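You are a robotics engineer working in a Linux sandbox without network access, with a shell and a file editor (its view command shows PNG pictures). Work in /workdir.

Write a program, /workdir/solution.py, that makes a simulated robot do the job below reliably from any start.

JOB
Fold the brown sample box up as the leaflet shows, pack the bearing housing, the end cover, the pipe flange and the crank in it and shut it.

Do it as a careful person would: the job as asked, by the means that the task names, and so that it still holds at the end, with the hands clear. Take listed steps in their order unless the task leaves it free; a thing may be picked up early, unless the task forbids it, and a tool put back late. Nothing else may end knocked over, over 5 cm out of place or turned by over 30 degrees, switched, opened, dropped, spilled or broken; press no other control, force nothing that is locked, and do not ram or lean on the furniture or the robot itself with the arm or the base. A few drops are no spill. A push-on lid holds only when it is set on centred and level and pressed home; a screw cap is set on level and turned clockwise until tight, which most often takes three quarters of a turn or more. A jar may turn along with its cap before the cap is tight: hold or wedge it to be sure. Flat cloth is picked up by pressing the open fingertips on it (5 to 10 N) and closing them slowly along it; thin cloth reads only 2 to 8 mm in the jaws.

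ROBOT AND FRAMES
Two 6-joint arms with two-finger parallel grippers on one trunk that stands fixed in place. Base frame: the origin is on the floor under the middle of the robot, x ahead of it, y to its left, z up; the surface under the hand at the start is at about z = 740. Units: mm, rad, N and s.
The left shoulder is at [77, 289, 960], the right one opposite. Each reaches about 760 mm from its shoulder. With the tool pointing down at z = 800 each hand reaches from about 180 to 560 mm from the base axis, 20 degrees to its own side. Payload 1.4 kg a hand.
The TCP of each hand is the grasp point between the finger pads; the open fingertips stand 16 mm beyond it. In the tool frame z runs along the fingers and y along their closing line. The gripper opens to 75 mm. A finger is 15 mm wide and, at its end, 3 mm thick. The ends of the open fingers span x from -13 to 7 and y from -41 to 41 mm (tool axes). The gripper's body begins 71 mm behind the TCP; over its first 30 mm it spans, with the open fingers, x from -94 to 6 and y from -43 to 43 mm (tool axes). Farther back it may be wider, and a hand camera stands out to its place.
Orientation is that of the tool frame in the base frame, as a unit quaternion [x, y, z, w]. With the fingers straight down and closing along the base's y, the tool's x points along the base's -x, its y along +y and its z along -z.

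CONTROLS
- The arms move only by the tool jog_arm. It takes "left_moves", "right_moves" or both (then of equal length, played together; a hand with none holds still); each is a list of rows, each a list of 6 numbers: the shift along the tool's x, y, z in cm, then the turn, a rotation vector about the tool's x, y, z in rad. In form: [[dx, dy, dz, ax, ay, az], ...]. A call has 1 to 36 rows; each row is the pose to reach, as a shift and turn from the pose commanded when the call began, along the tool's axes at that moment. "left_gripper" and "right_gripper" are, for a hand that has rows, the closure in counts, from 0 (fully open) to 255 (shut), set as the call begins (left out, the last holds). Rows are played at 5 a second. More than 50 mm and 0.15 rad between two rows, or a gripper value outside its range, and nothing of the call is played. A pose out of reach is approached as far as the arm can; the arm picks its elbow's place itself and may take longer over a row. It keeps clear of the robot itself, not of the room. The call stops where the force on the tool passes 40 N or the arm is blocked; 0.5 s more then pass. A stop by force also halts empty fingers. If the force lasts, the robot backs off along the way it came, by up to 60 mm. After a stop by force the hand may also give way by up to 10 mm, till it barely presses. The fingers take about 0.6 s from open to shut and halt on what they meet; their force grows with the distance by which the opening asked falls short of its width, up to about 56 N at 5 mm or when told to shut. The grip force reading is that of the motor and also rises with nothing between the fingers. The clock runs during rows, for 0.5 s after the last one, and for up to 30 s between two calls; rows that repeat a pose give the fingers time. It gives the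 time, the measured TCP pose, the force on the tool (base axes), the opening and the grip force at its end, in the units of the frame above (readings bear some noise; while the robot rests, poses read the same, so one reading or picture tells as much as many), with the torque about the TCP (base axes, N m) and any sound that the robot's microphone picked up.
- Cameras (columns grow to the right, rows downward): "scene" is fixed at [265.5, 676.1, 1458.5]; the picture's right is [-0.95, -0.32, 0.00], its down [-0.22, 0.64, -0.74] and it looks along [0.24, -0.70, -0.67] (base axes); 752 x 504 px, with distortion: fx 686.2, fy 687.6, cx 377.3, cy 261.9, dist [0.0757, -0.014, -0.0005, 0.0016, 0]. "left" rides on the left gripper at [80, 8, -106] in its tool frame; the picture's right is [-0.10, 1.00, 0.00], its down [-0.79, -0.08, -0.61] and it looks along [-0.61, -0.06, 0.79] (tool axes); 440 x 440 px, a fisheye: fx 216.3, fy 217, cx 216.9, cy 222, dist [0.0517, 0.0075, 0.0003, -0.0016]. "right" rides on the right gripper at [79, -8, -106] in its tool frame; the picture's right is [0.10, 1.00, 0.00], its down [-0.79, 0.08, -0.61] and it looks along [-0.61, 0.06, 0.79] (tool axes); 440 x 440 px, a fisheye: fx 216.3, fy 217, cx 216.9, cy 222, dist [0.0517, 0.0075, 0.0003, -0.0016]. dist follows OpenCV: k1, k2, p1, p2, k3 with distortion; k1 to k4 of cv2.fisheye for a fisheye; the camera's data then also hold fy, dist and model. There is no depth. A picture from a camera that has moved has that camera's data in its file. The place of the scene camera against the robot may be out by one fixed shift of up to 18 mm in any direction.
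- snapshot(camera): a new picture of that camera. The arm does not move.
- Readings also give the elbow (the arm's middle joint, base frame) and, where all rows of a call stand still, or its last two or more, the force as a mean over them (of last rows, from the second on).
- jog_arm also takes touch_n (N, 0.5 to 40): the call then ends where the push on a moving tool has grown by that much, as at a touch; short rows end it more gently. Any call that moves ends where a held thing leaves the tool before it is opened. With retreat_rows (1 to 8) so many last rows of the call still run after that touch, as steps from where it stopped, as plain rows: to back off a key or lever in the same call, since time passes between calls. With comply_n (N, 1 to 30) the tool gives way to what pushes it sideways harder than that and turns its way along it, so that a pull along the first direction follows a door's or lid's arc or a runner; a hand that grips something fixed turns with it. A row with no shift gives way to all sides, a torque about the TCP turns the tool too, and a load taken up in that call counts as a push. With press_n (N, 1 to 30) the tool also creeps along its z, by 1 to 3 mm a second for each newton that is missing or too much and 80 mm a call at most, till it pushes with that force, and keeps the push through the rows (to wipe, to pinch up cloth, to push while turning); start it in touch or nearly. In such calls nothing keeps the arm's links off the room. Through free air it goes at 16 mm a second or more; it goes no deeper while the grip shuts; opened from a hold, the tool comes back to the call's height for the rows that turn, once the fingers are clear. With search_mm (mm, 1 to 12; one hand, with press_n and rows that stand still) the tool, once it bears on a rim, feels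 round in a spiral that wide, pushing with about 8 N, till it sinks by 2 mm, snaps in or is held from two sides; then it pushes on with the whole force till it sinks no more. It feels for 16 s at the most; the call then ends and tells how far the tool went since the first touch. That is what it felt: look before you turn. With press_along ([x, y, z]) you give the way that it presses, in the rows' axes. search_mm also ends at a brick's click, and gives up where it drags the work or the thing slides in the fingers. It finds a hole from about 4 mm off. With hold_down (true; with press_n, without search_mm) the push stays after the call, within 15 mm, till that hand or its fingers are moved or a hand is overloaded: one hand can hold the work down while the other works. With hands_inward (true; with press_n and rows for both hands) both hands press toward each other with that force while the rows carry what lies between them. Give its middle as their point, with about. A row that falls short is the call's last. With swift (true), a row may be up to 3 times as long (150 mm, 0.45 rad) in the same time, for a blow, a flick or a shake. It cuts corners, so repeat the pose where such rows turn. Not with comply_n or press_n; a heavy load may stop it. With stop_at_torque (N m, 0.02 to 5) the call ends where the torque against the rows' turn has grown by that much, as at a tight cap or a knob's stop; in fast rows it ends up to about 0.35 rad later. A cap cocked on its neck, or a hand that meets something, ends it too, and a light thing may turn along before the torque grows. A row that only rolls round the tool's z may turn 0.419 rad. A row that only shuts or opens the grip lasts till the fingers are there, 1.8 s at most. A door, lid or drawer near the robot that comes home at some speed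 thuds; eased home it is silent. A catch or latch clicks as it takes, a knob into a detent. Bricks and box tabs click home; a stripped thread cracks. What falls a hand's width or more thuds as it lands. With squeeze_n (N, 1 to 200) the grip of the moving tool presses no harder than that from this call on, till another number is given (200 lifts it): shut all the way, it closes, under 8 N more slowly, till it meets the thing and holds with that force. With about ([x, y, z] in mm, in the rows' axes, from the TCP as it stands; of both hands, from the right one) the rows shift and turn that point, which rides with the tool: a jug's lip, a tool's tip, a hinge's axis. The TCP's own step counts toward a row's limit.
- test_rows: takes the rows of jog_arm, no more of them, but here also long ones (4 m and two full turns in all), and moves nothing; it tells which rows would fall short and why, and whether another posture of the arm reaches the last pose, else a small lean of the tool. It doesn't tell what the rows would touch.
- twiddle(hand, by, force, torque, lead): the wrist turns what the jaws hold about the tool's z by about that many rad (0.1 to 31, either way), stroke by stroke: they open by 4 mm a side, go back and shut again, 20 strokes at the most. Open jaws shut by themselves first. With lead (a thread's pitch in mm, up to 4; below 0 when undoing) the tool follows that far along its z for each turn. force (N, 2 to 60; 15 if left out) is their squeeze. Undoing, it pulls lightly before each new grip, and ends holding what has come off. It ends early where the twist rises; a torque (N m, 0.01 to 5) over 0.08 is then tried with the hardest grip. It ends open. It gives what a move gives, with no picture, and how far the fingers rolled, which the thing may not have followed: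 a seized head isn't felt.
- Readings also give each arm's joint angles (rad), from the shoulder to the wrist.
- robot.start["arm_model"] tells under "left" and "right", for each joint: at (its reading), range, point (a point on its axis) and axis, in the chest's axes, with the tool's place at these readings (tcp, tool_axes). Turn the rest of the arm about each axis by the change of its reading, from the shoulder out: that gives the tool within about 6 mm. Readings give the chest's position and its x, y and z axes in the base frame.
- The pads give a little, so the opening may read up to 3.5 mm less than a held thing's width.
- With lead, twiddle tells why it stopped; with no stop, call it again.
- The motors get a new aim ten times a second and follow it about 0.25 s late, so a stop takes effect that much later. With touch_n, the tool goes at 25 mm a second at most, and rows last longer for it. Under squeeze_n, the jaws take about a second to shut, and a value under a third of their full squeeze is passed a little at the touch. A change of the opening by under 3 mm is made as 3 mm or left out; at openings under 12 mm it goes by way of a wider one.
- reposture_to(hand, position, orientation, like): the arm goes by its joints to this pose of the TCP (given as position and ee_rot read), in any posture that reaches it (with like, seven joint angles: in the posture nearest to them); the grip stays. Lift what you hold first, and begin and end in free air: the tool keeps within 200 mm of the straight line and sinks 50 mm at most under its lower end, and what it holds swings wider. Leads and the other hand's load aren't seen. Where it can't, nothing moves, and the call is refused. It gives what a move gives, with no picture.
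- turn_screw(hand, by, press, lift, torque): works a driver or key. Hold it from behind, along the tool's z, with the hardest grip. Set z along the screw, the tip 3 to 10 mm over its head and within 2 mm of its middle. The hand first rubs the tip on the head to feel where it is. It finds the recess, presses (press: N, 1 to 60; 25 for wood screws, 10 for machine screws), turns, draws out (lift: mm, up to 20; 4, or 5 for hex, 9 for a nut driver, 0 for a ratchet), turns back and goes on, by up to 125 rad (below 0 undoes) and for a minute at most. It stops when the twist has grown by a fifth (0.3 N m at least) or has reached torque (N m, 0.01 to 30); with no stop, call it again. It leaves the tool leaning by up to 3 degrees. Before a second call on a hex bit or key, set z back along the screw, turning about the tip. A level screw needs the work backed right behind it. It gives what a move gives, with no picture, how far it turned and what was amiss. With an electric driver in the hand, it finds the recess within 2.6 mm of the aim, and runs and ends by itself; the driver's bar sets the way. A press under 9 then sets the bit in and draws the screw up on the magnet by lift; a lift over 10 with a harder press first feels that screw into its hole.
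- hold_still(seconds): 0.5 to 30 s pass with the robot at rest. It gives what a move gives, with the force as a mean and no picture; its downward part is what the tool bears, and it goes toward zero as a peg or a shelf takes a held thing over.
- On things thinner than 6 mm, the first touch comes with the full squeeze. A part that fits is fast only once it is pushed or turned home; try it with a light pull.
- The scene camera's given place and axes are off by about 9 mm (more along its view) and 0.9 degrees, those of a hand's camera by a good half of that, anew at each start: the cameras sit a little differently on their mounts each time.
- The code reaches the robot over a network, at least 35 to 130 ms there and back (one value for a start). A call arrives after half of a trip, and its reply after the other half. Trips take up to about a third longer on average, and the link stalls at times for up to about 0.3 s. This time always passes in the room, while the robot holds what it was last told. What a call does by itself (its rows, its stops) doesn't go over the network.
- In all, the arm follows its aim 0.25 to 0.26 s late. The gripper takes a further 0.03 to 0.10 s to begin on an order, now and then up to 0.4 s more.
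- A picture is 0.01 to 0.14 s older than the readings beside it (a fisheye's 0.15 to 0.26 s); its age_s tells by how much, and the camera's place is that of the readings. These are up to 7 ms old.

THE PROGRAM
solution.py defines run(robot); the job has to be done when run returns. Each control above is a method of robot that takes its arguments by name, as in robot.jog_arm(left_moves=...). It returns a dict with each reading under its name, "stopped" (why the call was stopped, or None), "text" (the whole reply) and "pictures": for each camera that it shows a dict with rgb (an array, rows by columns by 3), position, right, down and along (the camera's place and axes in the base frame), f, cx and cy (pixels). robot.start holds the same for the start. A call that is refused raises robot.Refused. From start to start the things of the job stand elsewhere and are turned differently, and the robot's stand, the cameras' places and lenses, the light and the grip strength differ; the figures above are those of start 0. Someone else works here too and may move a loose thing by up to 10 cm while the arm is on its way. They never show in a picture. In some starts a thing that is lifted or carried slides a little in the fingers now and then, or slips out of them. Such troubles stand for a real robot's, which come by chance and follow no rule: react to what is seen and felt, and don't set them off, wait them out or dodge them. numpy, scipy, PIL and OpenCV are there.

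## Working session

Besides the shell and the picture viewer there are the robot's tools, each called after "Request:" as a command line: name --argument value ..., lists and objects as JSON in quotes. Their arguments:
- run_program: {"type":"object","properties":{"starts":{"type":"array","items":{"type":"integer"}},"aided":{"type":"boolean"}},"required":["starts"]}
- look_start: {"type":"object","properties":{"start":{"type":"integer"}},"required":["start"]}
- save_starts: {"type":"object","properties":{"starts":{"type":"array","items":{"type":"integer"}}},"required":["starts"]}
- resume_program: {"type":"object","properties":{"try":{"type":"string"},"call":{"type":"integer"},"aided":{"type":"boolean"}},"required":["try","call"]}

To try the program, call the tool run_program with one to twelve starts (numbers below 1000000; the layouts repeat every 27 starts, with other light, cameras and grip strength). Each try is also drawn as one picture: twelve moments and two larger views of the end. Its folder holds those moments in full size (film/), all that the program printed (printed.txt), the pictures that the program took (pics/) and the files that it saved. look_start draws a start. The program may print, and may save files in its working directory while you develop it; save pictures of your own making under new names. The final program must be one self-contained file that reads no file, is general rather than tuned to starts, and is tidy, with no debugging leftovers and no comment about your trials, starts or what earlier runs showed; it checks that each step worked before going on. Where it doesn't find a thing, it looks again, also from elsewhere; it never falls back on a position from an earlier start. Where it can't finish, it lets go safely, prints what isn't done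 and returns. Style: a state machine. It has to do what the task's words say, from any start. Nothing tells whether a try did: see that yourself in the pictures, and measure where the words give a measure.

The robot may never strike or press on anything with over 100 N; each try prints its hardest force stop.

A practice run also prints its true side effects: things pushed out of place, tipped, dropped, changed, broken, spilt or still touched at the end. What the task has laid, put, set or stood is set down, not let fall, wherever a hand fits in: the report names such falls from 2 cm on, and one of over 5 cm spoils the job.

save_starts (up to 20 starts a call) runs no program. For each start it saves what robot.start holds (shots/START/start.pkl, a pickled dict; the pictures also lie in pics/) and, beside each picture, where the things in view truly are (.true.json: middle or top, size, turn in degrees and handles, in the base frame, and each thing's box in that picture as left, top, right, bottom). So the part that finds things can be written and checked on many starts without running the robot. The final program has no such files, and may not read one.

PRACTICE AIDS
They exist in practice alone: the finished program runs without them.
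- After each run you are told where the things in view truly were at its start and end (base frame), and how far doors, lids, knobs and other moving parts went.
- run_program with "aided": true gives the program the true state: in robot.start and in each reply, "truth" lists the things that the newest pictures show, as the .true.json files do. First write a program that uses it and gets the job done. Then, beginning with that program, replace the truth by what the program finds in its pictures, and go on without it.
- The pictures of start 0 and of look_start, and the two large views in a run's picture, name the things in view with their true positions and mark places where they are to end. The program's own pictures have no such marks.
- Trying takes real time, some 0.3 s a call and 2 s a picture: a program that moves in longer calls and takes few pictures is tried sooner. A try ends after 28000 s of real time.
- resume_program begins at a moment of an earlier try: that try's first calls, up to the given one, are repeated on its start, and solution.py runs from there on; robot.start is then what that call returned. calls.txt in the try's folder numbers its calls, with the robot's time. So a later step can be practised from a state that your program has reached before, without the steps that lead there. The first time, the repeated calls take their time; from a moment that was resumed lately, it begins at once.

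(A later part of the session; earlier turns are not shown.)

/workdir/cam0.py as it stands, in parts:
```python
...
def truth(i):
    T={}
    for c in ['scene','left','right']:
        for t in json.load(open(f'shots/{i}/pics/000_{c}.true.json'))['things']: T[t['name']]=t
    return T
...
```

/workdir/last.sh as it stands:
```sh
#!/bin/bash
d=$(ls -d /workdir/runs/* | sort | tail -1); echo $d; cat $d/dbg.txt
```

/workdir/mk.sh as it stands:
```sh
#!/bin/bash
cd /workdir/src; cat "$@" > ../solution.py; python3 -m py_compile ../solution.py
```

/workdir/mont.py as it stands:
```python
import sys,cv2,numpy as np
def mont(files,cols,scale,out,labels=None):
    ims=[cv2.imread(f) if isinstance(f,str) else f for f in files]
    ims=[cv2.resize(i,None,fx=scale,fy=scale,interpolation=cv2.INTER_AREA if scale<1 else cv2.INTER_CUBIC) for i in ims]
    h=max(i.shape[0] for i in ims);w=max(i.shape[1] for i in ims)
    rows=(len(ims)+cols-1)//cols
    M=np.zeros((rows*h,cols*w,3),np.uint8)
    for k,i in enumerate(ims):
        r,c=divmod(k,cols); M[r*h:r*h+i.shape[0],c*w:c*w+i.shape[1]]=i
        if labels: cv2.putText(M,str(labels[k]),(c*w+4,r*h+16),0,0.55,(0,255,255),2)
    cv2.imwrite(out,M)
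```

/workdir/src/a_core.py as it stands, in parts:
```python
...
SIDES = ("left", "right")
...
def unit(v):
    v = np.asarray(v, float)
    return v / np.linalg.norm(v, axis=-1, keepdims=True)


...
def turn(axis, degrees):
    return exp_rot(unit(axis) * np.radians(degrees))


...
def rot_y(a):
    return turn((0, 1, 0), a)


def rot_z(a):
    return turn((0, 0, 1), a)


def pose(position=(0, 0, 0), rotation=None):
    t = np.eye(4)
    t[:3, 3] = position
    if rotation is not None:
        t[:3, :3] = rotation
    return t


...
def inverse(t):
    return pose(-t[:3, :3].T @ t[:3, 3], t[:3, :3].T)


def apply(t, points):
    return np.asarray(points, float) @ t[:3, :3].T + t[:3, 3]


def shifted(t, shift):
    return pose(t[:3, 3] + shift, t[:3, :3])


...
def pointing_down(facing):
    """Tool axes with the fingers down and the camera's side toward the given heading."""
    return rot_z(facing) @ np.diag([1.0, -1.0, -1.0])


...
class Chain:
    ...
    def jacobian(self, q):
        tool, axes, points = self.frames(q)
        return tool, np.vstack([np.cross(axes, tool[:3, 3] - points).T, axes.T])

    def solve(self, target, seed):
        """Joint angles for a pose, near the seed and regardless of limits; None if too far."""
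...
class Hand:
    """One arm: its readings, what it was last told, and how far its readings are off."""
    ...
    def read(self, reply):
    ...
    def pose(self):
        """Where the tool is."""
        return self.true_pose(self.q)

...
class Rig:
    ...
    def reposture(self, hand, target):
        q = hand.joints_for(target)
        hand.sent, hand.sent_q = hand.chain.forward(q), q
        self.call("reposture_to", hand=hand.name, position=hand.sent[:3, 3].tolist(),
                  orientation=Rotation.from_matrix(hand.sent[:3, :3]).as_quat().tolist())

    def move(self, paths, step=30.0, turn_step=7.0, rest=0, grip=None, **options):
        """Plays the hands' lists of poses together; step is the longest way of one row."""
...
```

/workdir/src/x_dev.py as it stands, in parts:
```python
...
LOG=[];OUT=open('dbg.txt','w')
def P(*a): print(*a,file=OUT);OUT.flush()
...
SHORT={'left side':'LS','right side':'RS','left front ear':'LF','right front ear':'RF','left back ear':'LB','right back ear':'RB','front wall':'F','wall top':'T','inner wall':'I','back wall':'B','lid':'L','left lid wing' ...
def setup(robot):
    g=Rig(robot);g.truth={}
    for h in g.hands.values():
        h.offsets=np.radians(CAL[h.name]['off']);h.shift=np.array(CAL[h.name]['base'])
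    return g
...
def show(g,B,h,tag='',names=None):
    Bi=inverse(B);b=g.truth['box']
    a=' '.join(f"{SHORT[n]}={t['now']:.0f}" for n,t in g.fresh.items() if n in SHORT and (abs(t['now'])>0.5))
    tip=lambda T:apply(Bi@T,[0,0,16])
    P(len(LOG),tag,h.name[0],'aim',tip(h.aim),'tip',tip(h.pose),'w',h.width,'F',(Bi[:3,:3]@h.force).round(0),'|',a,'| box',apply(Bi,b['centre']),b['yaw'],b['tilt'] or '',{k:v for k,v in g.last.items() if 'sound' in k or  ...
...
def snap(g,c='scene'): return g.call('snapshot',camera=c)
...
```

Request:
run_program --starts '[3]' --aided true

```text
start 3: the program ran to its end; ended at 22 s after 27 calls; force stops 0; side effects: sb is still touched; picture: runs/005_start3/film.png
truly, at the start (base frame, mm): brown sample box middle [411.0, -25.0, 741.0], turned -83.0 degrees; bearing housing middle [277.0, 190.0, 751.0], turned -87.0 degrees; brown sample box inside top [413.0, -25.0, 743.0], turned -83.0 degrees; end cover middle [433.0, 278.0, 751.0], turned 3.0 degrees; pipe flange middle [459.0, -294.0, 752.0], turned -11.0 degrees; crank middle [296.0, -242.0, 751.0], turned 163.0 degrees; brown sample box right front ear middle [330.0, -153.0, 741.0], turned to 0.0 degrees (shut 90.0, open 0.0); brown sample box wall top middle [293.0, -40.0, 741.0], turned to 0.0 degrees (shut 90.0, open 0.0); brown sample box inner wall middle [271.0, -43.0, 741.0], turned to 0.0 degrees (shut 90.0, open 0.0); brown sample box front wall middle [316.0, -38.0, 741.0], turned to -0.0 degrees (shut 90.0, open 0.0); brown sample box right side middle [426.0, -140.0, 741.0], turned to 0.0 degrees (shut 90.0, open 0.0); brown sample box left front ear middle [299.0, 77.0, 741.0], turned to 0.0 degrees (shut 90.0, open 0.0); brown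 sample box left side middle [396.0, 90.0, 741.0], turned to 0.0 degrees (shut 90.0, open 0.0); brown sample box right back ear middle [521.0, -127.0, 741.0], turned to 0.0 degrees (shut 90.0, open 0.0); brown sample box back wall middle [507.0, -12.0, 741.0], turned to -0.0 degrees (shut 90.0, open 0.0); brown sample box left back ear middle [491.0, 102.0, 741.0], turned to 0.0 degrees (shut 90.0, open 0.0)
truly, at the end (base frame, mm): brown sample box middle [411.0, -25.0, 741.0], turned -82.0 degrees; bearing housing middle [277.0, 190.0, 751.0], turned -87.0 degrees; brown sample box inside top [413.0, -25.0, 743.0], turned -82.0 degrees; end cover middle [433.0, 278.0, 751.0], turned 3.0 degrees; pipe flange middle [459.0, -294.0, 752.0], turned -11.0 degrees; crank middle [296.0, -242.0, 751.0], turned 163.0 degrees; brown sample box right side middle [426.0, -140.0, 741.0], turned to 0.0 degrees (shut 90.0, open 0.0); brown sample box left side middle [396.0, 90.0, 742.0], turned to 0.9 degrees (shut 90.0, open 0.0); brown sample box right back ear middle [521.0, -127.0, 742.0], turned to 0.0 degrees (shut 90.0, open 0.0); brown sample box front wall middle [316.0, -38.0, 742.0], turned to 0.0 degrees (shut 90.0, open 0.0); brown sample box right front ear middle [330.0, -153.0, 742.0], turned to 0.0 degrees (shut 90.0, open 0.0); brown sample box back wall middle [507.0, -12.0, 741.0], turned to 0.0 degrees (shut 90.0, open 0.0); brown sample box left front ear middle [299.0, 77.0, 742.0], turned to -0.0 degrees (shut 90.0, open 0.0); brown sample box left back ear middle [491.0, 102.0, 742.0], turned to 0.0 degrees (shut 90.0, open 0.0); brown sample box wall top middle [293.0, -41.0, 742.0], turned to -0.0 degrees (shut 90.0, open 0.0); brown sample box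 inner wall middle [271.0, -44.0, 742.0], turned to -0.0 degrees (shut 90.0, open 0.0)
truly, parts that move: brown sample box right front ear turns from 90 (shut) to 0 (open) degrees: 0 at the start, 0 to 0 on the way, 0 at the end; brown sample box wall top turns from 90 (shut) to 0 (open) degrees: 0 at the start, 0 to 0 on the way, -0 at the end; brown sample box inner wall turns from 90 (shut) to 0 (open) degrees: 0 at the start, 0 to 0 on the way, -0 at the end; brown sample box front wall turns from 90 (shut) to 0 (open) degrees: -0 at the start, -0 to -0 on the way, 0 at the end; brown sample box right side turns from 90 (shut) to 0 (open) degrees: 0 at the start, 0 to 0 on the way, 0 at the end; brown sample box left front ear turns from 90 (shut) to 0 (open) degrees: 0 at the start, 0 to 0 on the way, -0 at the end; brown sample box left side turns from 90 (shut) to 0 (open) degrees: 0 at the start, 0 to 2.9 on the way, 0.9 at the end; brown sample box right back ear turns from 90 (shut) to 0 (open) degrees: 0 at the start, 0 to 0 on the way, 0 at the end
```

```bash
cd /workdir; ./last.sh
```

```text
/workdir/runs/005_start3
5 hold r aim [ 60.  -0. -28.] tip [59.   0.6  1.3] w 0.0 F [  3. -10.  13.] |  | box [-0.2 -0.3  1. ] -83.0  
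6 down l aim [-146.   -0.   -7.] tip [-145.7    2.2   -0.7] w 0.0 F [-4. -5.  5.] |  | box [-0.2 -0.3  1. ] -83.0  
7 push l aim [-140.   -0.   -5.] tip [-141.9    0.9   -0.5] w 0.0 F [-5. -6.  2.] |  | box [-0.2 -0.3  1. ] -83.0  
8 push l aim [-135.   -0.   -5.] tip [-141.5    1.6   -0.6] w 0.0 F [-3. -1.  3.] |  | box [-0.2 -0.3  1. ] -83.0  
9 push l aim [-130.   -0.   -5.] tip [-139.5    0.8   -0.3] w 0.0 F [-5. -2.  3.] |  | box [-0.2 -0.3  1. ] -83.0  
10 push l aim [-125.   -0.   -5.] tip [-136.9    1.    -0.2] w 0.0 F [-3.  1.  3.] |  | box [-0.2 -0.3  1. ] -83.0  
11 push l aim [-120.   -0.   -5.] tip [-135.6    0.7   -0.2] w 0.0 F [-6. -1. -0.] |  | box [-0.2 -0.3  1. ] -83.0  
14 lift l aim [-120.   -0.   -0.] tip [-135.6    0.9    0.5] w 0.0 F [-6. -1.  0.] |  | box [-0.2 -0.3  1. ] -83.0  
15 lift l aim [-120.   -0.    4.] tip [-136.2   -0.1    1. ] w 0.0 F [-5. -1. -2.] | LS=1 | box [-0.2 -0.3  1. ] -83.0  
16 lift l aim [-120.   -0.    8.] tip [-136.     0.3    2.1] w 0.0 F [-4.  1. -2.] | LS=1 | box [-0.2 -0.3  1. ] -82.0  
17 lift l aim [-119.   -0.   12.] tip [-135.7    0.7    4.1] w 0.0 F [-4.  1. -2.] | LS=3 | box [-0.2 -0.3  1. ] -82.0  
18 lift l aim [-117.   -0.   16.] tip [-124.1   -1.2   10.1] w 0.0 F [ 0.  1. -2.] | LS=1 | box [-0.2 -0.3  1. ] -82.0  
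19 lift l aim [-114.   -0.   20.] tip [-118.5    0.6   17.7] w 0.0 F [-1.  1. -4.] | LS=1 | box [-0.2 -0.3  1. ] -82.0  
20 lift l aim [-110.   -0.   25.] tip [-114.6   -0.4   21.4] w 0.0 F [-1.  0. -0.] | LS=1 | box [-0.2 -0.3  1. ] -82.0  
21 lift l aim [-105.   -0.   30.] tip [-109.4   -0.6   25.9] w 0.0 F [-1.  1. -2.] | LS=1 | box [-0.2 -0.3  1. ] -82.0  
22 lift l aim [-100.   -0.   34.] tip [-102.6    0.1   32.9] w 0.0 F [-1. -1. -0.] | LS=1 | box [-0.2 -0.3  1. ] -82.0  
25 away l aim [-160.   -0.   40.] tip [-161.    -1.6   38.2] w 0.0 F [ 1.  2. -2.] | LS=1 | box [-0.2 -0.3  1. ] -82.0  
```

```bash
cd /workdir; cat >> src/x_dev.py <<'E'
def ftip(B,p,R,off=(0,0,16)): return B@pose(np.array(p,float)-R@off,R)
def show2(g,B,h,off,tag=''):
    Bi=inverse(B);b=g.truth['box']
    a=' '.join(f"{SHORT[n]}={t['now']:.0f}" for n,t in g.fresh.items() if n in SHORT and (abs(t['now'])>0.5))
    tip=lambda T:apply(Bi@T,off)
    P(len(LOG),tag,h.name[0],'aim',tip(h.aim).round(0),'tip',tip(h.pose),'F',(Bi[:3,:3]@h.force).round(0),'|',a,'| box',apply(Bi,b['centre']).round(0),b['yaw'],b['tilt'] or '',{k:v for k,v in g.last.items() if 'sound' in k or 'heard' in k} or '')
E
cat > src/e1.py <<'E'
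def experiment(robot):
    g=setup(robot);L,R=g.left,g.right
    B=pose([411.3,-25.2,740],rot_z(-82.5))
    D=pointing_down(-90)
    g.reposture(L,tip(B,[-200,0,150],D));g.reposture(R,tip(B,[70,0,120],D))
    snap(g)
    g.move({R:tip(B,[70,0,20],D),L:tip(B,[-150,0,50],D)},grip={L:255,R:255})
    g.move({R:tip(B,[70,0,-40],D)},step=10);show(g,B,R,'hold')
    for name,lean,clo,over in (('open20',20,0,25),('open45',45,0,25),('closed25',25,255,25)):
        Rl=rot_y(-lean)@D
        off=(0,0,16) if clo else (0,37.5*np.sign((Rl.T@[-1,0,0])[1]),16)
        T=lambda x,z:ftip(B,[x,0,z],Rl,off)
        g.move({L:T(-150,40)},grip={L:clo})
        g.move({L:T(-146,-9)},step=10);show2(g,B,L,off,name)
        g.move({L:T(-135+over/2,-7)},step=5);show2(g,B,L,off,'push')
        g.move({L:T(-135+over,-7)},step=5);show2(g,B,L,off,'push')
        snap(g,'left')
        for x,z in ((0,0),(0,6),(0,12),(0,18),(0,24),(2,30)):
            g.move({L:T(-135+over+x,z)},step=3);show2(g,B,L,off,'lift')
        snap(g,'left');snap(g)
        g.move({L:T(-170,30)},step=15);show2(g,B,L,off,'away')
        if g.truth['left side']['now']>15: break
E
./mk.sh a_core.py x_dev.py e1.py
```

```text
(no output)
```

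Request:
run_program --starts '[3]' --aided true

```text
start 3: the program ran to its end; ended at 49 s after 47 calls; force stops 0; side effects: sb is still touched; picture: runs/006_start3/film.png
truly, at the start (base frame, mm): brown sample box middle [411.0, -25.0, 741.0], turned -83.0 degrees; bearing housing middle [277.0, 190.0, 751.0], turned -87.0 degrees; brown sample box inside top [413.0, -25.0, 743.0], turned -83.0 degrees; end cover middle [433.0, 278.0, 751.0], turned 3.0 degrees; pipe flange middle [459.0, -294.0, 752.0], turned -11.0 degrees; crank middle [296.0, -242.0, 751.0], turned 163.0 degrees; brown sample box right front ear middle [330.0, -153.0, 741.0], turned to 0.0 degrees (shut 90.0, open 0.0); brown sample box wall top middle [293.0, -40.0, 741.0], turned to 0.0 degrees (shut 90.0, open 0.0); brown sample box inner wall middle [271.0, -43.0, 741.0], turned to 0.0 degrees (shut 90.0, open 0.0); brown sample box front wall middle [316.0, -38.0, 741.0], turned to -0.0 degrees (shut 90.0, open 0.0); brown sample box right side middle [426.0, -140.0, 741.0], turned to 0.0 degrees (shut 90.0, open 0.0); brown sample box left front ear middle [299.0, 77.0, 741.0], turned to 0.0 degrees (shut 90.0, open 0.0); brown sample box left side middle [396.0, 90.0, 741.0], turned to 0.0 degrees (shut 90.0, open 0.0); brown sample box right back ear middle [521.0, -127.0, 741.0], turned to 0.0 degrees (shut 90.0, open 0.0); brown sample box back wall middle [507.0, -12.0, 741.0], turned to -0.0 degrees (shut 90.0, open 0.0); brown sample box left back ear middle [491.0, 102.0, 741.0], turned to 0.0 degrees (shut 90.0, open 0.0)
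truly, at the end (base frame, mm): brown sample box middle [413.0, -30.0, 741.0], turned -83.0 degrees; bearing housing middle [277.0, 190.0, 751.0], turned -87.0 degrees; brown sample box inside top [415.0, -30.0, 743.0], turned -83.0 degrees; end cover middle [433.0, 278.0, 751.0], turned 3.0 degrees; pipe flange middle [459.0, -294.0, 752.0], turned -11.0 degrees; crank middle [296.0, -242.0, 751.0], turned 163.0 degrees; brown sample box right side middle [428.0, -146.0, 742.0], turned to 0.1 degrees (shut 90.0, open 0.0); brown sample box left side middle [399.0, 85.0, 742.0], turned to 0.2 degrees (shut 90.0, open 0.0); brown sample box right back ear middle [523.0, -133.0, 742.0], turned to 0.2 degrees (shut 90.0, open 0.0); brown sample box right front ear middle [331.0, -158.0, 742.0], turned to 0.0 degrees (shut 90.0, open 0.0); brown sample box front wall middle [318.0, -43.0, 742.0], turned to 0.0 degrees (shut 90.0, open 0.0); brown sample box back wall middle [509.0, -18.0, 741.0], turned to 0.1 degrees (shut 90.0, open 0.0); brown sample box left front ear middle [302.0, 72.0, 742.0], turned to 0.0 degrees (shut 90.0, open 0.0); brown sample box left back ear middle [493.0, 97.0, 742.0], turned to 0.2 degrees (shut 90.0, open 0.0); brown sample box wall top middle [295.0, -45.0, 742.0], turned to -0.0 degrees (shut 90.0, open 0.0); brown sample box inner wall middle [273.0, -48.0, 742.0], turned to -0.0 degrees (shut 90.0, open 0.0)
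truly, parts that move: brown sample box right front ear turns from 90 (shut) to 0 (open) degrees: 0 at the start, 0 to 0 on the way, 0 at the end; brown sample box wall top turns from 90 (shut) to 0 (open) degrees: 0 at the start, 0 to 0 on the way, -0 at the end; brown sample box inner wall turns from 90 (shut) to 0 (open) degrees: 0 at the start, 0 to 0 on the way, -0 at the end; brown sample box front wall turns from 90 (shut) to 0 (open) degrees: -0 at the start, -0 to -0 on the way, 0 at the end; brown sample box right side turns from 90 (shut) to 0 (open) degrees: 0 at the start, 0 to 0.1 on the way, 0.1 at the end; brown sample box left front ear turns from 90 (shut) to 0 (open) degrees: 0 at the start, 0 to 0 on the way, 0 at the end; brown sample box left side turns from 90 (shut) to 0 (open) degrees: 0 at the start, 0 to 1.7 on the way, 0.2 at the end; brown sample box right back ear turns from 90 (shut) to 0 (open) degrees: 0 at the start, 0 to 0.2 on the way, 0.2 at the end
```

```bash
cd /workdir; ./last.sh
```

```text
/workdir/runs/006_start3
5 hold r aim [ 70.  -0. -40.] tip [68.9  1.   0.6] w 0.0 F [ 2. -5. 16.] |  | box [-0.2 -0.3  1. ] -83.0  
7 open20 l aim [-146.   -0.   -9.] tip [-147.4    1.6    0.2] F [-0.  0.  8.] |  | box [-0. -0.  1.] -83.0  
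8 push l aim [-123.   -0.   -7.] tip [-133.8    0.7    0.8] F [-4. -3.  5.] |  | box [-0. -0.  1.] -83.0  
9 push l aim [-110.   -0.   -7.] tip [-132.7    0.8    0.6] F [-7. -1.  6.] |  | box [-0. -0.  1.] -83.0  
11 lift l aim [-110.   -0.    0.] tip [-132.7    0.7    1.2] F [-5. -1.  2.] |  | box [-0. -0.  1.] -83.0  
12 lift l aim [-110.   -0.    6.] tip [-132.3    0.4    1.9] F [-5. -1.  0.] |  | box [-0. -0.  1.] -83.0  
13 lift l aim [-110.   -0.   12.] tip [-132.4    0.5    2.9] F [-7. -4. -1.] | LS=2 | box [-0. -0.  1.] -82.0  
14 lift l aim [-110.   -0.   18.] tip [-132.1   -0.7    5.9] F [-2.  1. -4.] | LS=1 | box [-0. -0.  1.] -82.0  
15 lift l aim [-110.   -0.   24.] tip [-114.3   -0.6   19.1] F [-2. -2. -1.] | LS=1 | box [-0. -0.  1.] -82.0  
16 lift l aim [-108.   -0.   30.] tip [-112.1   -0.    25.6] F [-1. -0. -3.] | LS=1 | box [-0. -0.  1.] -82.0  
19 away l aim [-170.   -0.   30.] tip [-170.8   -2.7   28.9] F [ 1.  2. -1.] | LS=1 | box [-0. -0.  1.] -82.0  
21 open45 l aim [-146.   -0.   -9.] tip [-146.7    1.5    2.4] F [-2. -2.  8.] | LS=1 | box [-0. -0.  1.] -82.0  
22 push l aim [-122.   -0.   -7.] tip [-132.8    1.8    2.1] F [-7. -5.  7.] | LS=1 | box [ 1. -0.  1.] -82.0  
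23 push l aim [-110.   -0.   -7.] tip [-127.7    4.4    2.1] F [-11.  -4.  10.] |  | box [5. 1. 1.] -83.0  
25 lift l aim [-110.   -0.   -0.] tip [-127.9    4.     2.7] F [-9. -0.  6.] |  | box [5. 1. 1.] -83.0  
26 lift l aim [-110.   -0.    6.] tip [-128.1    4.2    3.5] F [-6.  4. -1.] |  | box [5. 1. 1.] -83.0  
27 lift l aim [-110.   -0.   12.] tip [-127.9    4.2    3.9] F [-7. -1.  1.] |  | box [5. 1. 1.] -83.0  
28 lift l aim [-110.   -0.   18.] tip [-126.8    0.9    6.2] F [-6.  2. -1.] |  | box [5. 1. 1.] -83.0  
29 lift l aim [-110.   -0.   24.] tip [-114.7   -0.5   18.4] F [-1. -0. -1.] |  | box [5. 1. 1.] -83.0  
30 lift l aim [-108.   -0.   30.] tip [-112.3    0.1   24.7] F [ 0. -1. -2.] |  | box [5. 1. 1.] -83.0  
33 away l aim [-170.   -0.   30.] tip [-169.8    0.4   28.6] F [ 1. -3.  0.] |  | box [5. 1. 1.] -83.0  
35 closed25 l aim [-146.   -0.   -9.] tip [-146.8    1.4    0.4] F [-4. -6.  7.] |  | box [5. 1. 1.] -83.0  
36 push l aim [-123.   -0.   -7.] tip [-143.3    0.1   -0. ] F [-9. -2.  9.] |  | box [5. 1. 1.] -83.0  
37 push l aim [-110.   -0.   -7.] tip [-136.1    1.9    0.3] F [-11.  -4.   9.] |  | box [5. 1. 1.] -83.0  
39 lift l aim [-110.   -0.    0.] tip [-128.9    1.3    1.3] F [-7. -2.  4.] |  | box [5. 1. 1.] -83.0  
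40 lift l aim [-110.   -0.    6.] tip [-129.5    1.7    2. ] F [-5.  4. -0.] |  | box [5. 1. 1.] -83.0  
41 lift l aim [-110.   -0.   12.] tip [-129.7   -0.3    2.1] F [-4. -0. -0.] |  | box [5. 1. 1.] -83.0  
42 lift l aim [-110.   -0.   18.] tip [-120.9   -5.8   11. ] F [-1.  1. -2.] |  | box [5. 1. 1.] -83.0  
43 lift l aim [-110.   -0.   24.] tip [-115.4    0.6   19.7] F [-0. -0. -2.] |  | box [5. 1. 1.] -83.0  
44 lift l aim [-108.   -0.   30.] tip [-112.    -1.    25.6] F [ 1.  5. -4.] |  | box [5. 1. 1.] -83.0  
47 away l aim [-170.   -0.   30.] tip [-171.4    0.1   27.7] F [ 2.  2. -1.] |  | box [5. 1. 1.] -83.0  
```

```bash
cd /workdir; python3 -c "
from mont import *
import glob
f=sorted(glob.glob('runs/006_start3/pics/*left.png'))[1:]+sorted(glob.glob('runs/005_start3/pics/*left.png'))[1:2]
print(f)
a=[cv2.imread(x) for x in f]
ims=[a[0][150:250,240:340],a[2][150:250,240:340],a[4][150:250,170:270],a[6][150:250,170:270]]
ims=[cv2.resize(i,None,fx=4,fy=4,interpolation=cv2.INTER_CUBIC) for i in ims]
s=cv2.imread('shots/8/pics/000_scene.png')[160:270,330:440];s2=cv2.imread('shots/0/pics/000_scene.png')[190:300,400:510];s3=cv2.imread('shots/25/pics/000_scene.png')[160:270,230:340];s4=cv2.imread('shots/7/pics/000_scene.png')[150:260,340:450]
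ims+=[np.clip(cv2.resize(i,(400,400),interpolation=cv2.INTER_CUBIC)*1.6,0,255).astype(np.uint8) for i in (s,s2,s3,s4)]
mont(ims,4,1,'v/a.png')"
```

```text
['runs/006_start3/pics/011_left.png', 'runs/006_start3/pics/019_left.png', 'runs/006_start3/pics/027_left.png', 'runs/006_start3/pics/035_left.png', 'runs/006_start3/pics/043_left.png', 'runs/006_start3/pics/051_left.png', 'runs/005_start3/pics/013_left.png']
```

View /workdir/v/a.png

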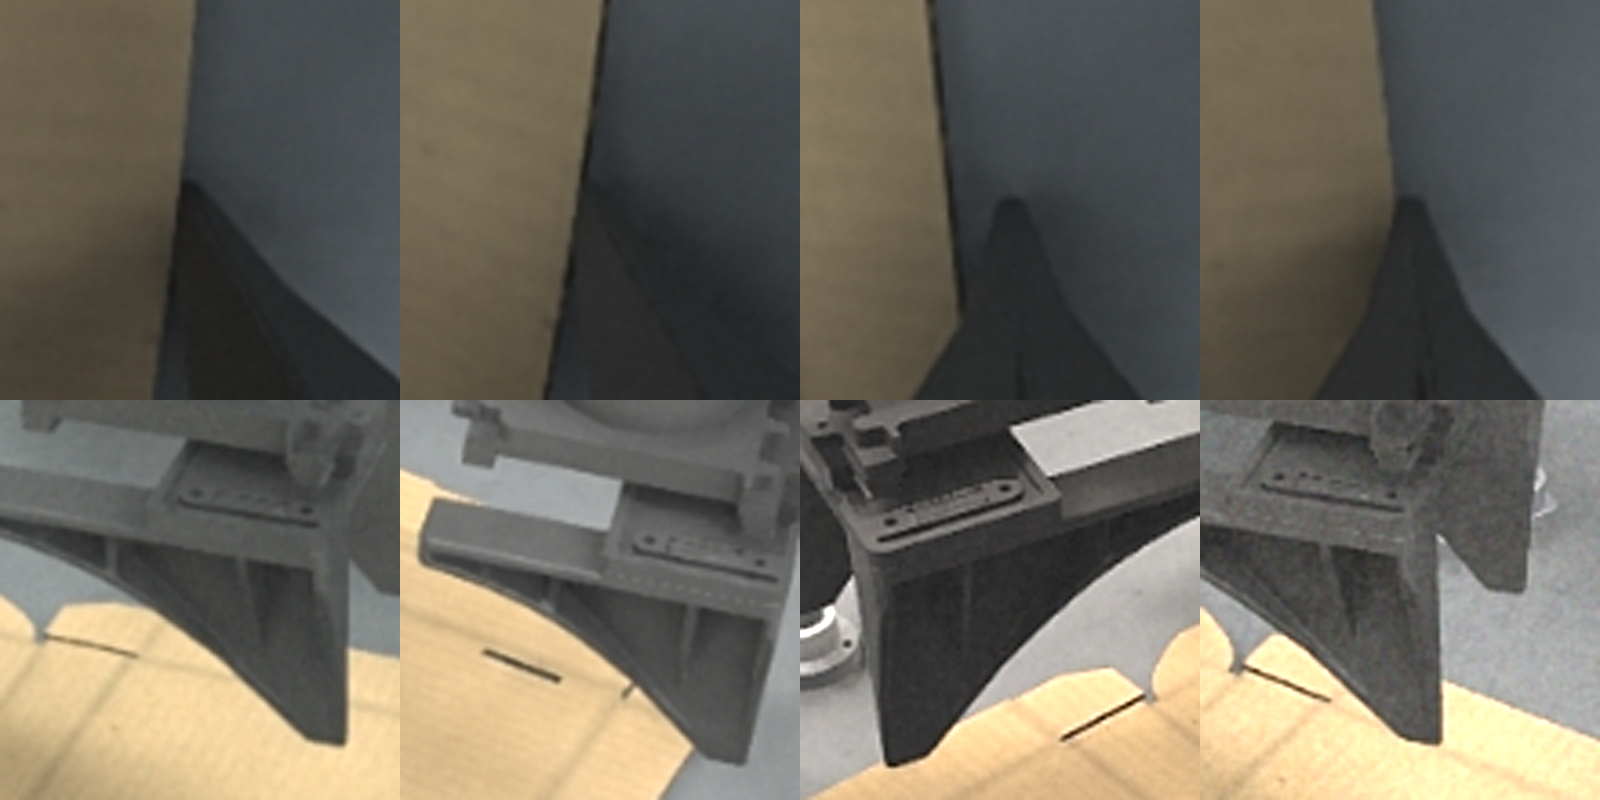

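```bash
cd /workdir; cat > src/e1.py <<'E'
def experiment(robot):
    g=setup(robot);L,R=g.left,g.right
    B=pose([411.3,-25.2,740],rot_z(-82.5))
    D=pointing_down(-90)
    g.reposture(L,tip(B,[-200,0,150],D));g.reposture(R,tip(B,[70,0,120],D))
    snap(g)
    g.move({R:tip(B,[70,0,20],D),L:tip(B,[-150,0,50],D)},grip={L:255,R:255})
    g.move({R:tip(B,[70,0,-55],D)},step=10);show(g,B,R,'hold')
    def attempt(name,edge,inward,facing,lean,over,lift,step,key,**k):
        edge=np.array(edge+(0,),float);n=np.array(inward+(0,),float)
        Rl=turn(np.cross(n,[0,0,1]),lean)@pointing_down(facing)
        off=(0,-37.5*np.sign((Rl.T@n)[1]),16)
        T=lambda x,z:ftip(B,edge+n*x+[0,0,z],Rl,off)
        g.move({L:shifted(L.aim,(0,0,40))},grip={L:0})
        g.move({L:T(-12,50)})
        g.move({L:T(-8,-7)},step=10);show2(g,B,L,off,name)
        g.move({L:[T(10,-4),T(over,-4)]},step=5);show2(g,B,L,off,'push')
        g.move({L:T(over,lift)},step=step,**k);show2(g,B,L,off,'lift')
        snap(g,'left');snap(g)
        g.move({L:shifted(L.aim,B[:3,:3]@(-n*(over+20)))},step=15);show2(g,B,L,off,'away')
        return g.truth[key]['now']>8
    attempt('side',(-135.3,0),(1,0),-90,8,35,28,30,'left side') or attempt('side20',(-135.3,0),(1,0),-90,25,45,40,45,'left side')
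    attempt('ear',(-112,-123.4),(0,1),180,12,15,25,15,'left front ear')
    attempt('wing',(-123.3,200),(1,0),-90,12,15,35,15,'left lid wing')
E
./mk.sh a_core.py x_dev.py e1.py
```

```text
(no output)
```

Request:
run_program --starts '[3]' --aided true

```text
start 3: the program ran to its end; ended at 36 s after 30 calls; force stops 0; side effects: sb is still touched; picture: runs/007_start3/film.png
truly, at the start (base frame, mm): brown sample box middle [411.0, -25.0, 741.0], turned -83.0 degrees; bearing housing middle [277.0, 190.0, 751.0], turned -87.0 degrees; brown sample box inside top [413.0, -25.0, 743.0], turned -83.0 degrees; end cover middle [433.0, 278.0, 751.0], turned 3.0 degrees; pipe flange middle [459.0, -294.0, 752.0], turned -11.0 degrees; crank middle [296.0, -242.0, 751.0], turned 163.0 degrees; brown sample box right front ear middle [330.0, -153.0, 741.0], turned to 0.0 degrees (shut 90.0, open 0.0); brown sample box wall top middle [293.0, -40.0, 741.0], turned to 0.0 degrees (shut 90.0, open 0.0); brown sample box inner wall middle [271.0, -43.0, 741.0], turned to 0.0 degrees (shut 90.0, open 0.0); brown sample box front wall middle [316.0, -38.0, 741.0], turned to -0.0 degrees (shut 90.0, open 0.0); brown sample box right side middle [426.0, -140.0, 741.0], turned to 0.0 degrees (shut 90.0, open 0.0); brown sample box left front ear middle [299.0, 77.0, 741.0], turned to 0.0 degrees (shut 90.0, open 0.0); brown sample box left side middle [396.0, 90.0, 741.0], turned to 0.0 degrees (shut 90.0, open 0.0); brown sample box right back ear middle [521.0, -127.0, 741.0], turned to 0.0 degrees (shut 90.0, open 0.0); brown sample box back wall middle [507.0, -12.0, 741.0], turned to -0.0 degrees (shut 90.0, open 0.0); brown sample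 box left back ear middle [491.0, 102.0, 741.0], turned to 0.0 degrees (shut 90.0, open 0.0)
truly, at the end (base frame, mm): brown sample box middle [412.0, -25.0, 741.0], turned -83.0 degrees; bearing housing middle [277.0, 190.0, 751.0], turned -87.0 degrees; brown sample box inside top [413.0, -24.0, 743.0], turned -83.0 degrees; end cover middle [433.0, 278.0, 751.0], turned 3.0 degrees; pipe flange middle [459.0, -294.0, 752.0], turned -11.0 degrees; crank middle [296.0, -242.0, 751.0], turned 163.0 degrees; brown sample box right side middle [426.0, -140.0, 742.0], turned to 0.1 degrees (shut 90.0, open 0.0); brown sample box left front ear middle [300.0, 78.0, 742.0], turned to -0.0 degrees (shut 90.0, open 0.0); brown sample box right back ear middle [521.0, -127.0, 742.0], turned to 0.1 degrees (shut 90.0, open 0.0); brown sample box right front ear middle [330.0, -152.0, 742.0], turned to 0.0 degrees (shut 90.0, open 0.0); brown sample box back wall middle [507.0, -12.0, 741.0], turned to 0.1 degrees (shut 90.0, open 0.0); brown sample box front wall middle [316.0, -37.0, 742.0], turned to 0.0 degrees (shut 90.0, open 0.0); brown sample box wall top middle [293.0, -40.0, 742.0], turned to -0.0 degrees (shut 90.0, open 0.0); brown sample box left side middle [397.0, 91.0, 742.0], turned to 0.0 degrees (shut 90.0, open 0.0); brown sample box inner wall middle [271.0, -43.0, 742.0], turned to -0.0 degrees (shut 90.0, open 0.0); brown sample box right lid wing middle [613.0, -106.0, 742.0], turned to 0.0 degrees (shut 90.0, open 0.0)
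truly, parts that move: brown sample box right front ear turns from 90 (shut) to 0 (open) degrees: 0 at the start, 0 to 0 on the way, 0 at the end; brown sample box wall top turns from 90 (shut) to 0 (open) degrees: 0 at the start, 0 to 0 on the way, -0 at the end; brown sample box inner wall turns from 90 (shut) to 0 (open) degrees: 0 at the start, 0 to 0 on the way, -0 at the end; brown sample box front wall turns from 90 (shut) to 0 (open) degrees: -0 at the start, -0 to -0 on the way, 0 at the end; brown sample box right side turns from 90 (shut) to 0 (open) degrees: 0 at the start, 0 to 0.1 on the way, 0.1 at the end; brown sample box left front ear turns from 90 (shut) to 0 (open) degrees: 0 at the start, 0 to 0 on the way, -0 at the end; brown sample box left side turns from 90 (shut) to 0 (open) degrees: 0 at the start, 0 to 0.5 on the way, 0 at the end; brown sample box right back ear turns from 90 (shut) to 0 (open) degrees: 0 at the start, 0 to 0.1 on the way, 0.1 at the end
```

```bash
cd /workdir; ./last.sh
```

```text
/workdir/runs/007_start3
5 hold r aim [ 70.  -0. -55.] tip [69.1  1.  -0.3] w 0.0 F [ 1. -4. 23.] |  | box [-0.2 -0.3  1. ] -83.0  
8 side l aim [-143.   -0.   -7.] tip [-143.8    3.6    0. ] F [-1. -0.  5.] |  | box [-0. -0.  1.] -83.0  
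9 push l aim [-100.   -0.   -4.] tip [-132.    -0.7    0.1] F [-9. -2.  2.] |  | box [-0. -0.  1.] -83.0  
10 lift l aim [-100.   -0.   28.] tip [-108.6   -2.4   22.5] F [ 0.  1. -2.] |  | box [-0. -0.  1.] -83.0  
13 away l aim [-155.   -0.   28.] tip [-155.4   -1.    26.4] F [ 2.  4. -1.] |  | box [-0. -0.  1.] -83.0  
16 side20 l aim [-143.   -0.   -7.] tip [-143.1    2.8    1.2] F [-1.  3.  4.] |  | box [-0. -0.  1.] -83.0  
17 push l aim [-90.  -0.  -4.] tip [-131.3    2.3    0.7] F [-11.  -2.   8.] |  | box [-0. -0.  1.] -83.0  
18 lift l aim [-90.  -0.  40.] tip [-101.7   -5.    30.3] F [ 1. -1. -2.] |  | box [-0. -0.  1.] -82.0  
21 away l aim [-155.   -0.   40.] tip [-153.5   -1.    38.9] F [ 0.  2. -3.] |  | box [-0. -0.  1.] -82.0  
24 ear l aim [-112. -131.   -7.] tip [-109.9 -132.7    0.1] F [-1. -0.  7.] |  | box [-0. -0.  1.] -82.0  
25 push l aim [-112. -108.   -4.] tip [-111.1 -127.     0.8] F [ 4. -1.  4.] |  | box [-0. -0.  1.] -82.0  
26 lift l aim [-112. -108.   25.] tip [-113.2 -113.1   22.6] F [ 5.  2. -4.] |  | box [-0.  1.  1.] -83.0  
29 away l aim [-112. -143.   25.] tip [-111.8 -144.4   24.3] F [ 3.  2. -2.] |  | box [-0.  1.  1.] -83.0  
Traceback (most recent call last):
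  File "solution.py", line 303, in run
    try: experiment(robot)
         ~~~~~~~~~~^^^^^^^
  File "solution.py", line 335, in experiment
    attempt('wing',(-123.3,200),(1,0),-90,12,15,35,15,'left lid wing')
    ~~~~~~~^^^^^^^^^^^^^^^^^^^^^^^^^^^^^^^^^^^^^^^^^^^^^^^^^^^^^^^^^^^
  File "solution.py", line 326, in attempt
    g.move({L:T(-12,50)})
    ~~~~~~^^^^^^^^^^^^^^^
  File "solution.py", line 250, in move
    raise Trouble(f"the {hand.name} hand can't reach {target[:3, 3].round()} {q}")
<run_path>.Trouble: the left hand can't reach [552.  98. 816.] None
```

```bash
cd /workdir; cat > src/e1.py <<'E'
def experiment(robot):
    g=setup(robot);L,R=g.left,g.right
    B=pose([411.3,-25.2,740],rot_z(-82.5))
    D=pointing_down(-90)
    g.reposture(L,tip(B,[-200,0,150],D));g.reposture(R,tip(B,[70,0,120],D))
    snap(g)
    g.move({R:tip(B,[70,0,20],D),L:tip(B,[-150,0,50],D)},grip={L:255,R:255})
    g.move({R:tip(B,[70,0,-45],D)},step=10);show(g,B,R,'hold')
    def attempt(name,edge,inward,facing,lean,over,key,clo=0,xoff=0):
        edge=np.array(edge+(0,),float);n=unit(np.array(inward+(0,),float))
        Rl=turn(np.cross(n,[0,0,1]),lean)@pointing_down(facing)
        off=(xoff,-37.5*np.sign((Rl.T@n)[1])*(clo==0),16)
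        T=lambda x,z:ftip(B,edge+n*x+[0,0,z],Rl,off)
        g.move({L:shifted(L.aim,(0,0,30))},grip={L:clo})
        g.move({L:T(-12,40)})
        g.move({L:[T(-10,5),T(-8,-6)]},step=8);show2(g,B,L,off,name)
        g.move({L:[T(-3,-2),T(over,-2)]},step=4);show2(g,B,L,off,'push')
        for z in (6,11,16,22,30):
            g.move({L:T(over,z)},step=3);show2(g,B,L,off,'lift')
        g.move({L:shifted(L.aim,B[:3,:3]@(-n*(over+20)))},step=15);show2(g,B,L,off,'away')
        return g.truth[key]['now']>8
    (attempt('ear',(-112,-123.4),(0,1),180,3,14,'left front ear') or
     attempt('ear edge',(-112,-123.4),(0,1),-90,0,14,'left front ear',clo=255,xoff=-7) or
     attempt('ear',(-112,-123.4),(0,1),180,3,25,'left front ear'))
    attempt('side',(-135.3,0),(1,0),-90,3,20,'left side')
E
./mk.sh a_core.py x_dev.py e1.py
```

```text
(no output)
```

Request:
run_program --starts '[3]' --aided true

```text
start 3: the program ran to its end; ended at 68 s after 45 calls; force stops 0; side effects: sb is still touched; picture: runs/008_start3/film.png
truly, at the start (base frame, mm): brown sample box middle [411.0, -25.0, 741.0], turned -83.0 degrees; bearing housing middle [277.0, 190.0, 751.0], turned -87.0 degrees; brown sample box inside top [413.0, -25.0, 743.0], turned -83.0 degrees; end cover middle [433.0, 278.0, 751.0], turned 3.0 degrees; pipe flange middle [459.0, -294.0, 752.0], turned -11.0 degrees; crank middle [296.0, -242.0, 751.0], turned 163.0 degrees; brown sample box right front ear middle [330.0, -153.0, 741.0], turned to 0.0 degrees (shut 90.0, open 0.0); brown sample box wall top middle [293.0, -40.0, 741.0], turned to 0.0 degrees (shut 90.0, open 0.0); brown sample box inner wall middle [271.0, -43.0, 741.0], turned to 0.0 degrees (shut 90.0,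 open 0.0); brown sample box front wall middle [316.0, -38.0, 741.0], turned to -0.0 degrees (shut 90.0, open 0.0); brown sample box right side middle [426.0, -140.0, 741.0], turned to 0.0 degrees (shut 90.0, open 0.0); brown sample box left front ear middle [299.0, 77.0, 741.0], turned to 0.0 degrees (shut 90.0, open 0.0); brown sample box left side middle [396.0, 90.0, 741.0], turned to 0.0 degrees (shut 90.0, open 0.0); brown sample box right back ear middle [521.0, -127.0, 741.0], turned to 0.0 degrees (shut 90.0, open 0.0); brown sample box back wall middle [507.0, -12.0, 741.0], turned to -0.0 degrees (shut 90.0, open 0.0); brown sample box left back ear middle [491.0, 102.0, 741.0], turned to 0.0 degrees (shut 90.0, open 0.0)
truly, at the end (base frame, mm): brown sample box middle [413.0, -24.0, 741.0], turned -83.0 degrees; bearing housing middle [277.0, 190.0, 751.0], turned -87.0 degrees; brown sample box inside top [415.0, -24.0, 743.0], turned -83.0 degrees; end cover middle [433.0, 278.0, 751.0], turned 3.0 degrees; pipe flange middle [459.0, -294.0, 752.0], turned -11.0 degrees; crank middle [296.0, -242.0, 751.0], turned 163.0 degrees; brown sample box left side middle [399.0, 91.0, 742.0], turned to 1.0 degrees (shut 90.0, open 0.0); brown sample box right side middle [427.0, -139.0, 741.0], turned to 0.1 degrees (shut 90.0, open 0.0); brown sample box left front ear middle [303.0, 79.0, 746.0], turned to 10.5 degrees (shut 90.0, open 0.0); brown sample box right back ear middle [521.0, -128.0, 742.0], turned to 0.1 degrees (shut 90.0, open 0.0); brown sample box right front ear middle [330.0, -151.0, 742.0], turned to 0.0 degrees (shut 90.0, open 0.0); brown sample box left back ear middle [494.0, 102.0, 742.0], turned to 0.0 degrees (shut 90.0, open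 0.0); brown sample box back wall middle [509.0, -13.0, 741.0], turned to 0.1 degrees (shut 90.0, open 0.0); brown sample box front wall middle [317.0, -35.0, 742.0], turned to 0.0 degrees (shut 90.0, open 0.0); brown sample box wall top middle [295.0, -38.0, 742.0], turned to -0.0 degrees (shut 90.0, open 0.0); brown sample box inner wall middle [272.0, -41.0, 742.0], turned to -0.0 degrees (shut 90.0, open 0.0)
truly, parts that move: brown sample box right front ear turns from 90 (shut) to 0 (open) degrees: 0 at the start, 0 to 0 on the way, 0 at the end; brown sample box wall top turns from 90 (shut) to 0 (open) degrees: 0 at the start, 0 to 0 on the way, -0 at the end; brown sample box inner wall turns from 90 (shut) to 0 (open) degrees: 0 at the start, 0 to 0 on the way, -0 at the end; brown sample box front wall turns from 90 (shut) to 0 (open) degrees: -0 at the start, -0 to -0 on the way, 0 at the end; brown sample box right side turns from 90 (shut) to 0 (open) degrees: 0 at the start, 0 to 0.1 on the way, 0.1 at the end; brown sample box left front ear turns from 90 (shut) to 0 (open) degrees: 0 at the start, 0 to 32.3 on the way, 10.5 at the end; brown sample box left side turns from 90 (shut) to 0 (open) degrees: 0 at the start, 0 to 4.2 on the way, 1 at the end; brown sample box right back ear turns from 90 (shut) to 0 (open) degrees: 0 at the start, 0 to 0.1 on the way, 0.1 at the end
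```

```bash
cd /workdir; ./last.sh
```

```text
/workdir/runs/008_start3
5 hold r aim [ 70.  -0. -45.] tip [68.9  1.3  0.7] w 0.0 F [ 3. -9. 19.] |  | box [-0.2 -0.3  1. ] -83.0  
8 ear l aim [-112. -131.   -6.] tip [-109.  -130.8    0.1] F [-2. -2.  6.] |  | box [-0. -0.  1.] -83.0  
9 push l aim [-112. -109.   -2.] tip [-111.4 -121.6    1.7] F [-1. -4.  1.] | LF=2 | box [-0. -0.  1.] -83.0  
10 lift l aim [-112. -109.    6.] tip [-111.3 -120.7    3.5] F [-0. -3. -2.] | LF=3 | box [-0. -0.  1.] -83.0  
11 lift l aim [-112. -109.   11.] tip [-111.5 -120.6    8.3] F [ 2. -1. -2.] | LF=8 | box [-0. -0.  1.] -83.0  
12 lift l aim [-112. -109.   16.] tip [-113.3 -116.    12.6] F [-0. -1. -1.] |  | box [-0. -0.  1.] -83.0  
13 lift l aim [-112. -109.   22.] tip [-112.5 -114.2   18.9] F [ 0.  1. -2.] |  | box [-0. -0.  1.] -83.0  
14 lift l aim [-112. -109.   30.] tip [-112.7 -114.    27. ] F [ 1.  2. -3.] |  | box [-0. -0.  1.] -83.0  
15 away l aim [-112. -143.   30.] tip [-113.2 -145.1   28.3] F [ 3.  2. -1.] |  | box [-0. -0.  1.] -83.0  
18 ear edge l aim [-112. -131.   -6.] tip [-112.2 -132.3   -0.5] F [-2. -3.  4.] |  | box [-0. -0.  1.] -83.0  
19 push l aim [-112. -109.   -2.] tip [-111.9 -120.9    0.3] F [-1. -3.  2.] |  | box [-0. -0.  1.] -83.0  
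20 lift l aim [-112. -109.    6.] tip [-111.6 -120.8    3.5] F [ 1. -1. -1.] | LF=2 | box [-0. -0.  1.] -83.0  
21 lift l aim [-112. -109.   11.] tip [-111.5 -114.4    9.2] F [ 1. -1. -2.] | LF=1 | box [-0. -0.  1.] -83.0  
22 lift l aim [-112. -109.   16.] tip [-112.2 -113.2   13.9] F [ 1. -1. -2.] | LF=1 | box [-0. -0.  1.] -83.0  
23 lift l aim [-112. -109.   22.] tip [-111.8 -113.2   19.7] F [ 1.  0. -2.] | LF=1 | box [-0. -0.  1.] -83.0  
24 lift l aim [-112. -109.   30.] tip [-112.  -112.5   27. ] F [-1. -0. -2.] | LF=1 | box [-0. -0.  1.] -83.0  
25 away l aim [-112. -143.   30.] tip [-112.5 -143.8   29.7] F [-0.  0. -1.] | LF=1 | box [-0. -0.  1.] -83.0  
28 ear l aim [-112. -131.   -6.] tip [-110.6 -132.    -0.2] F [ 2. -2.  5.] | LF=1 | box [-0.  1.  1.] -83.0  
29 push l aim [-112.  -98.   -2.] tip [-113.4 -118.9    3.6] F [-1. -6.  4.] | LF=6 | box [-0.  1.  1.] -83.0  
30 lift l aim [-112.  -98.    6.] tip [-113.6 -118.4    4.8] F [ 1. -4. -0.] | LF=6 | box [-1.  1.  1.] -83.0  
31 lift l aim [-112.  -98.   11.] tip [-113.5 -118.     8.1] F [ 1. -3. -1.] | LF=10 | box [-1.  2.  1.] -83.0  
32 lift l aim [-112.  -98.   16.] tip [-112.8 -116.4   14. ] F [ 2. -1. -3.] | LF=15 | box [-1.  2.  1.] -83.0  
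33 lift l aim [-112.  -98.   22.] tip [-114.  -114.6   18.5] F [-0. -2. -1.] | LF=22 | box [-1.  2.  1.] -83.0  
34 lift l aim [-112.  -98.   30.] tip [-113.7 -110.7   27.2] F [ 1. -1. -1.] | LF=32 | box [-1.  2.  1.] -83.0  
35 away l aim [-112. -143.   30.] tip [-112.1 -144.6   29.7] F [ 3.  3. -3.] | LF=10 | box [-1.  2.  1.] -83.0  
38 side l aim [-143.   -0.   -6.] tip [-144.4    1.1   -0.6] F [-4. -6.  4.] | LF=10 | box [-1.  2.  1.] -83.0  
39 push l aim [-115.   -0.   -2.] tip [-133.7   -0.8    2.7] F [-9. -6.  3.] | LS=3 LF=10 | box [-1.  2.  1.] -83.0  
40 lift l aim [-115.   -0.    6.] tip [-133.2   -0.2    4.9] F [-4.  1. -4.] | LS=4 LF=10 | box [-1.  2.  1.] -83.0  
41 lift l aim [-115.   -0.   11.] tip [-124.2   -2.2    9.5] F [ 2.  4. -2.] | LS=1 LF=10 | box [-1.  2.  1.] -83.0  
42 lift l aim [-115.   -0.   16.] tip [-120.2    0.8   13.8] F [-1. -0. -1.] | LS=1 LF=10 | box [-1.  2.  1.] -83.0  
43 lift l aim [-115.   -0.   22.] tip [-119.1    0.8   19.1] F [-1. -1. -1.] | LS=1 LF=10 | box [-1.  2.  1.] -83.0  
44 lift l aim [-115.   -0.   30.] tip [-120.     0.3   27.3] F [-4. -6. -0.] | LS=1 LF=10 | box [-1.  2.  1.] -83.0  
45 away l aim [-155.   -0.   30.] tip [-156.9   -2.1   27.7] F [3. 3. 0.] | LS=1 LF=10 | box [-1.  2.  1.] -83.0  
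```

```bash
cd /workdir; cat > dev.py <<'E'
import sys,glob,pickle,json,os
sys.path.insert(0,'/workdir')
import numpy as np,cv2
np.set_printoptions(precision=2,suppress=True,linewidth=220)
def load(*names):
    ns={}
    exec(compile(''.join(open('/workdir/src/'+n).read() for n in names),'joined','exec'),ns)
    return ns
def loadpic(f):
    p=json.load(open(f.replace('.png','.json')));p['rgb']=cv2.imread(f)[...,::-1].copy();return p
def start(i): return pickle.load(open(f'/workdir/shots/{i}/start.pkl','rb'))
def rundir(n): return glob.glob(f'/workdir/runs/{n:03d}_*')[0]
E
cat > stiff.py <<'E'
from dev import *
globals().update(load('a_core.py'))
s=start(3)
for name in SIDES:
    h=Hand(name,s);X=[];Y=[]
    for n in (5,6,7,8):
        for e in pickle.load(open(rundir(n)+'/log.pkl','rb')):
            if e['name']!='jog_arm': continue
            q=e['q'][name];_,J=h.chain.jacobian(q);J[:3]/=1000
            w=np.r_[e['r'][name+'_contact_force'],e['r'][name+'_moment']]
            X.append(q-e['sent'][name]);Y.append(J.T@w)
    X=np.array(X);Y=np.array(Y)
    for j in range(6):
        k,c=np.polyfit(X[:,j],Y[:,j],1)
        print(name,j,'k',round(k,1),'c',round(c,3),'res',np.std(Y[:,j]-k*X[:,j]-c).round(3),'range',X[:,j].min().round(3),X[:,j].max().round(3),'abs pct',np.percentile(abs(X[:,j]),[25,50]).round(4))
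h=Hand('left',s)
q=h.chain.solve(pose([393,113,756],pointing_down(-172)),h.q);_,J=h.chain.jacobian(q);J[:3]/=1000
K=np.array([80,80,80,10,10,10.])
C=J@np.diag(1/K)@J.T
print(C[:3,:3]*1000);print(np.linalg.inv(C)[:3,:3]/1000)
E
python3 stiff.py
```

```text
left 0 k 67.2 c -0.005 res 0.362 range -0.041 0.02 abs pct [0. 0.]
left 1 k 46.3 c 0.22 res 0.593 range -0.043 0.019 abs pct [0.01 0.01]
left 2 k 98.7 c -0.058 res 0.958 range -0.01 0.016 abs pct [0.   0.01]
left 3 k 19.4 c -0.008 res 0.718 range -0.01 0.103 abs pct [0.   0.01]
left 4 k 11.6 c -0.004 res 0.196 range -0.055 0.103 abs pct [0.   0.02]
left 5 k 12.1 c -0.019 res 0.097 range -0.036 0.023 abs pct [0.   0.01]
right 0 k 36.1 c -0.034 res 0.212 range -0.004 0.005 abs pct [0. 0.]
right 1 k 80.7 c 0.622 res 0.394 range -0.102 -0.008 abs pct [0.08 0.09]
right 2 k 37.2 c -0.584 res 0.55 range -0.046 0.01 abs pct [0.03 0.03]
right 3 k 14.8 c -0.062 res 0.45 range -0.007 0.158 abs pct [0.11 0.12]
right 4 k 6.2 c -0.116 res 0.088 range -0.017 0.004 abs pct [0.   0.01]
right 5 k 0.7 c -0.022 res 0.045 range 0.0 0.007 abs pct [0. 0.]
[[ 7.59 -1.35  0.6 ]
 [-1.35  5.35 -0.74]
 [ 0.6  -0.74  2.18]]
[[ 3.23 -1.3  -0.19]
 [-1.3   1.14  0.09]
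 [-0.19  0.09  0.5 ]]
```

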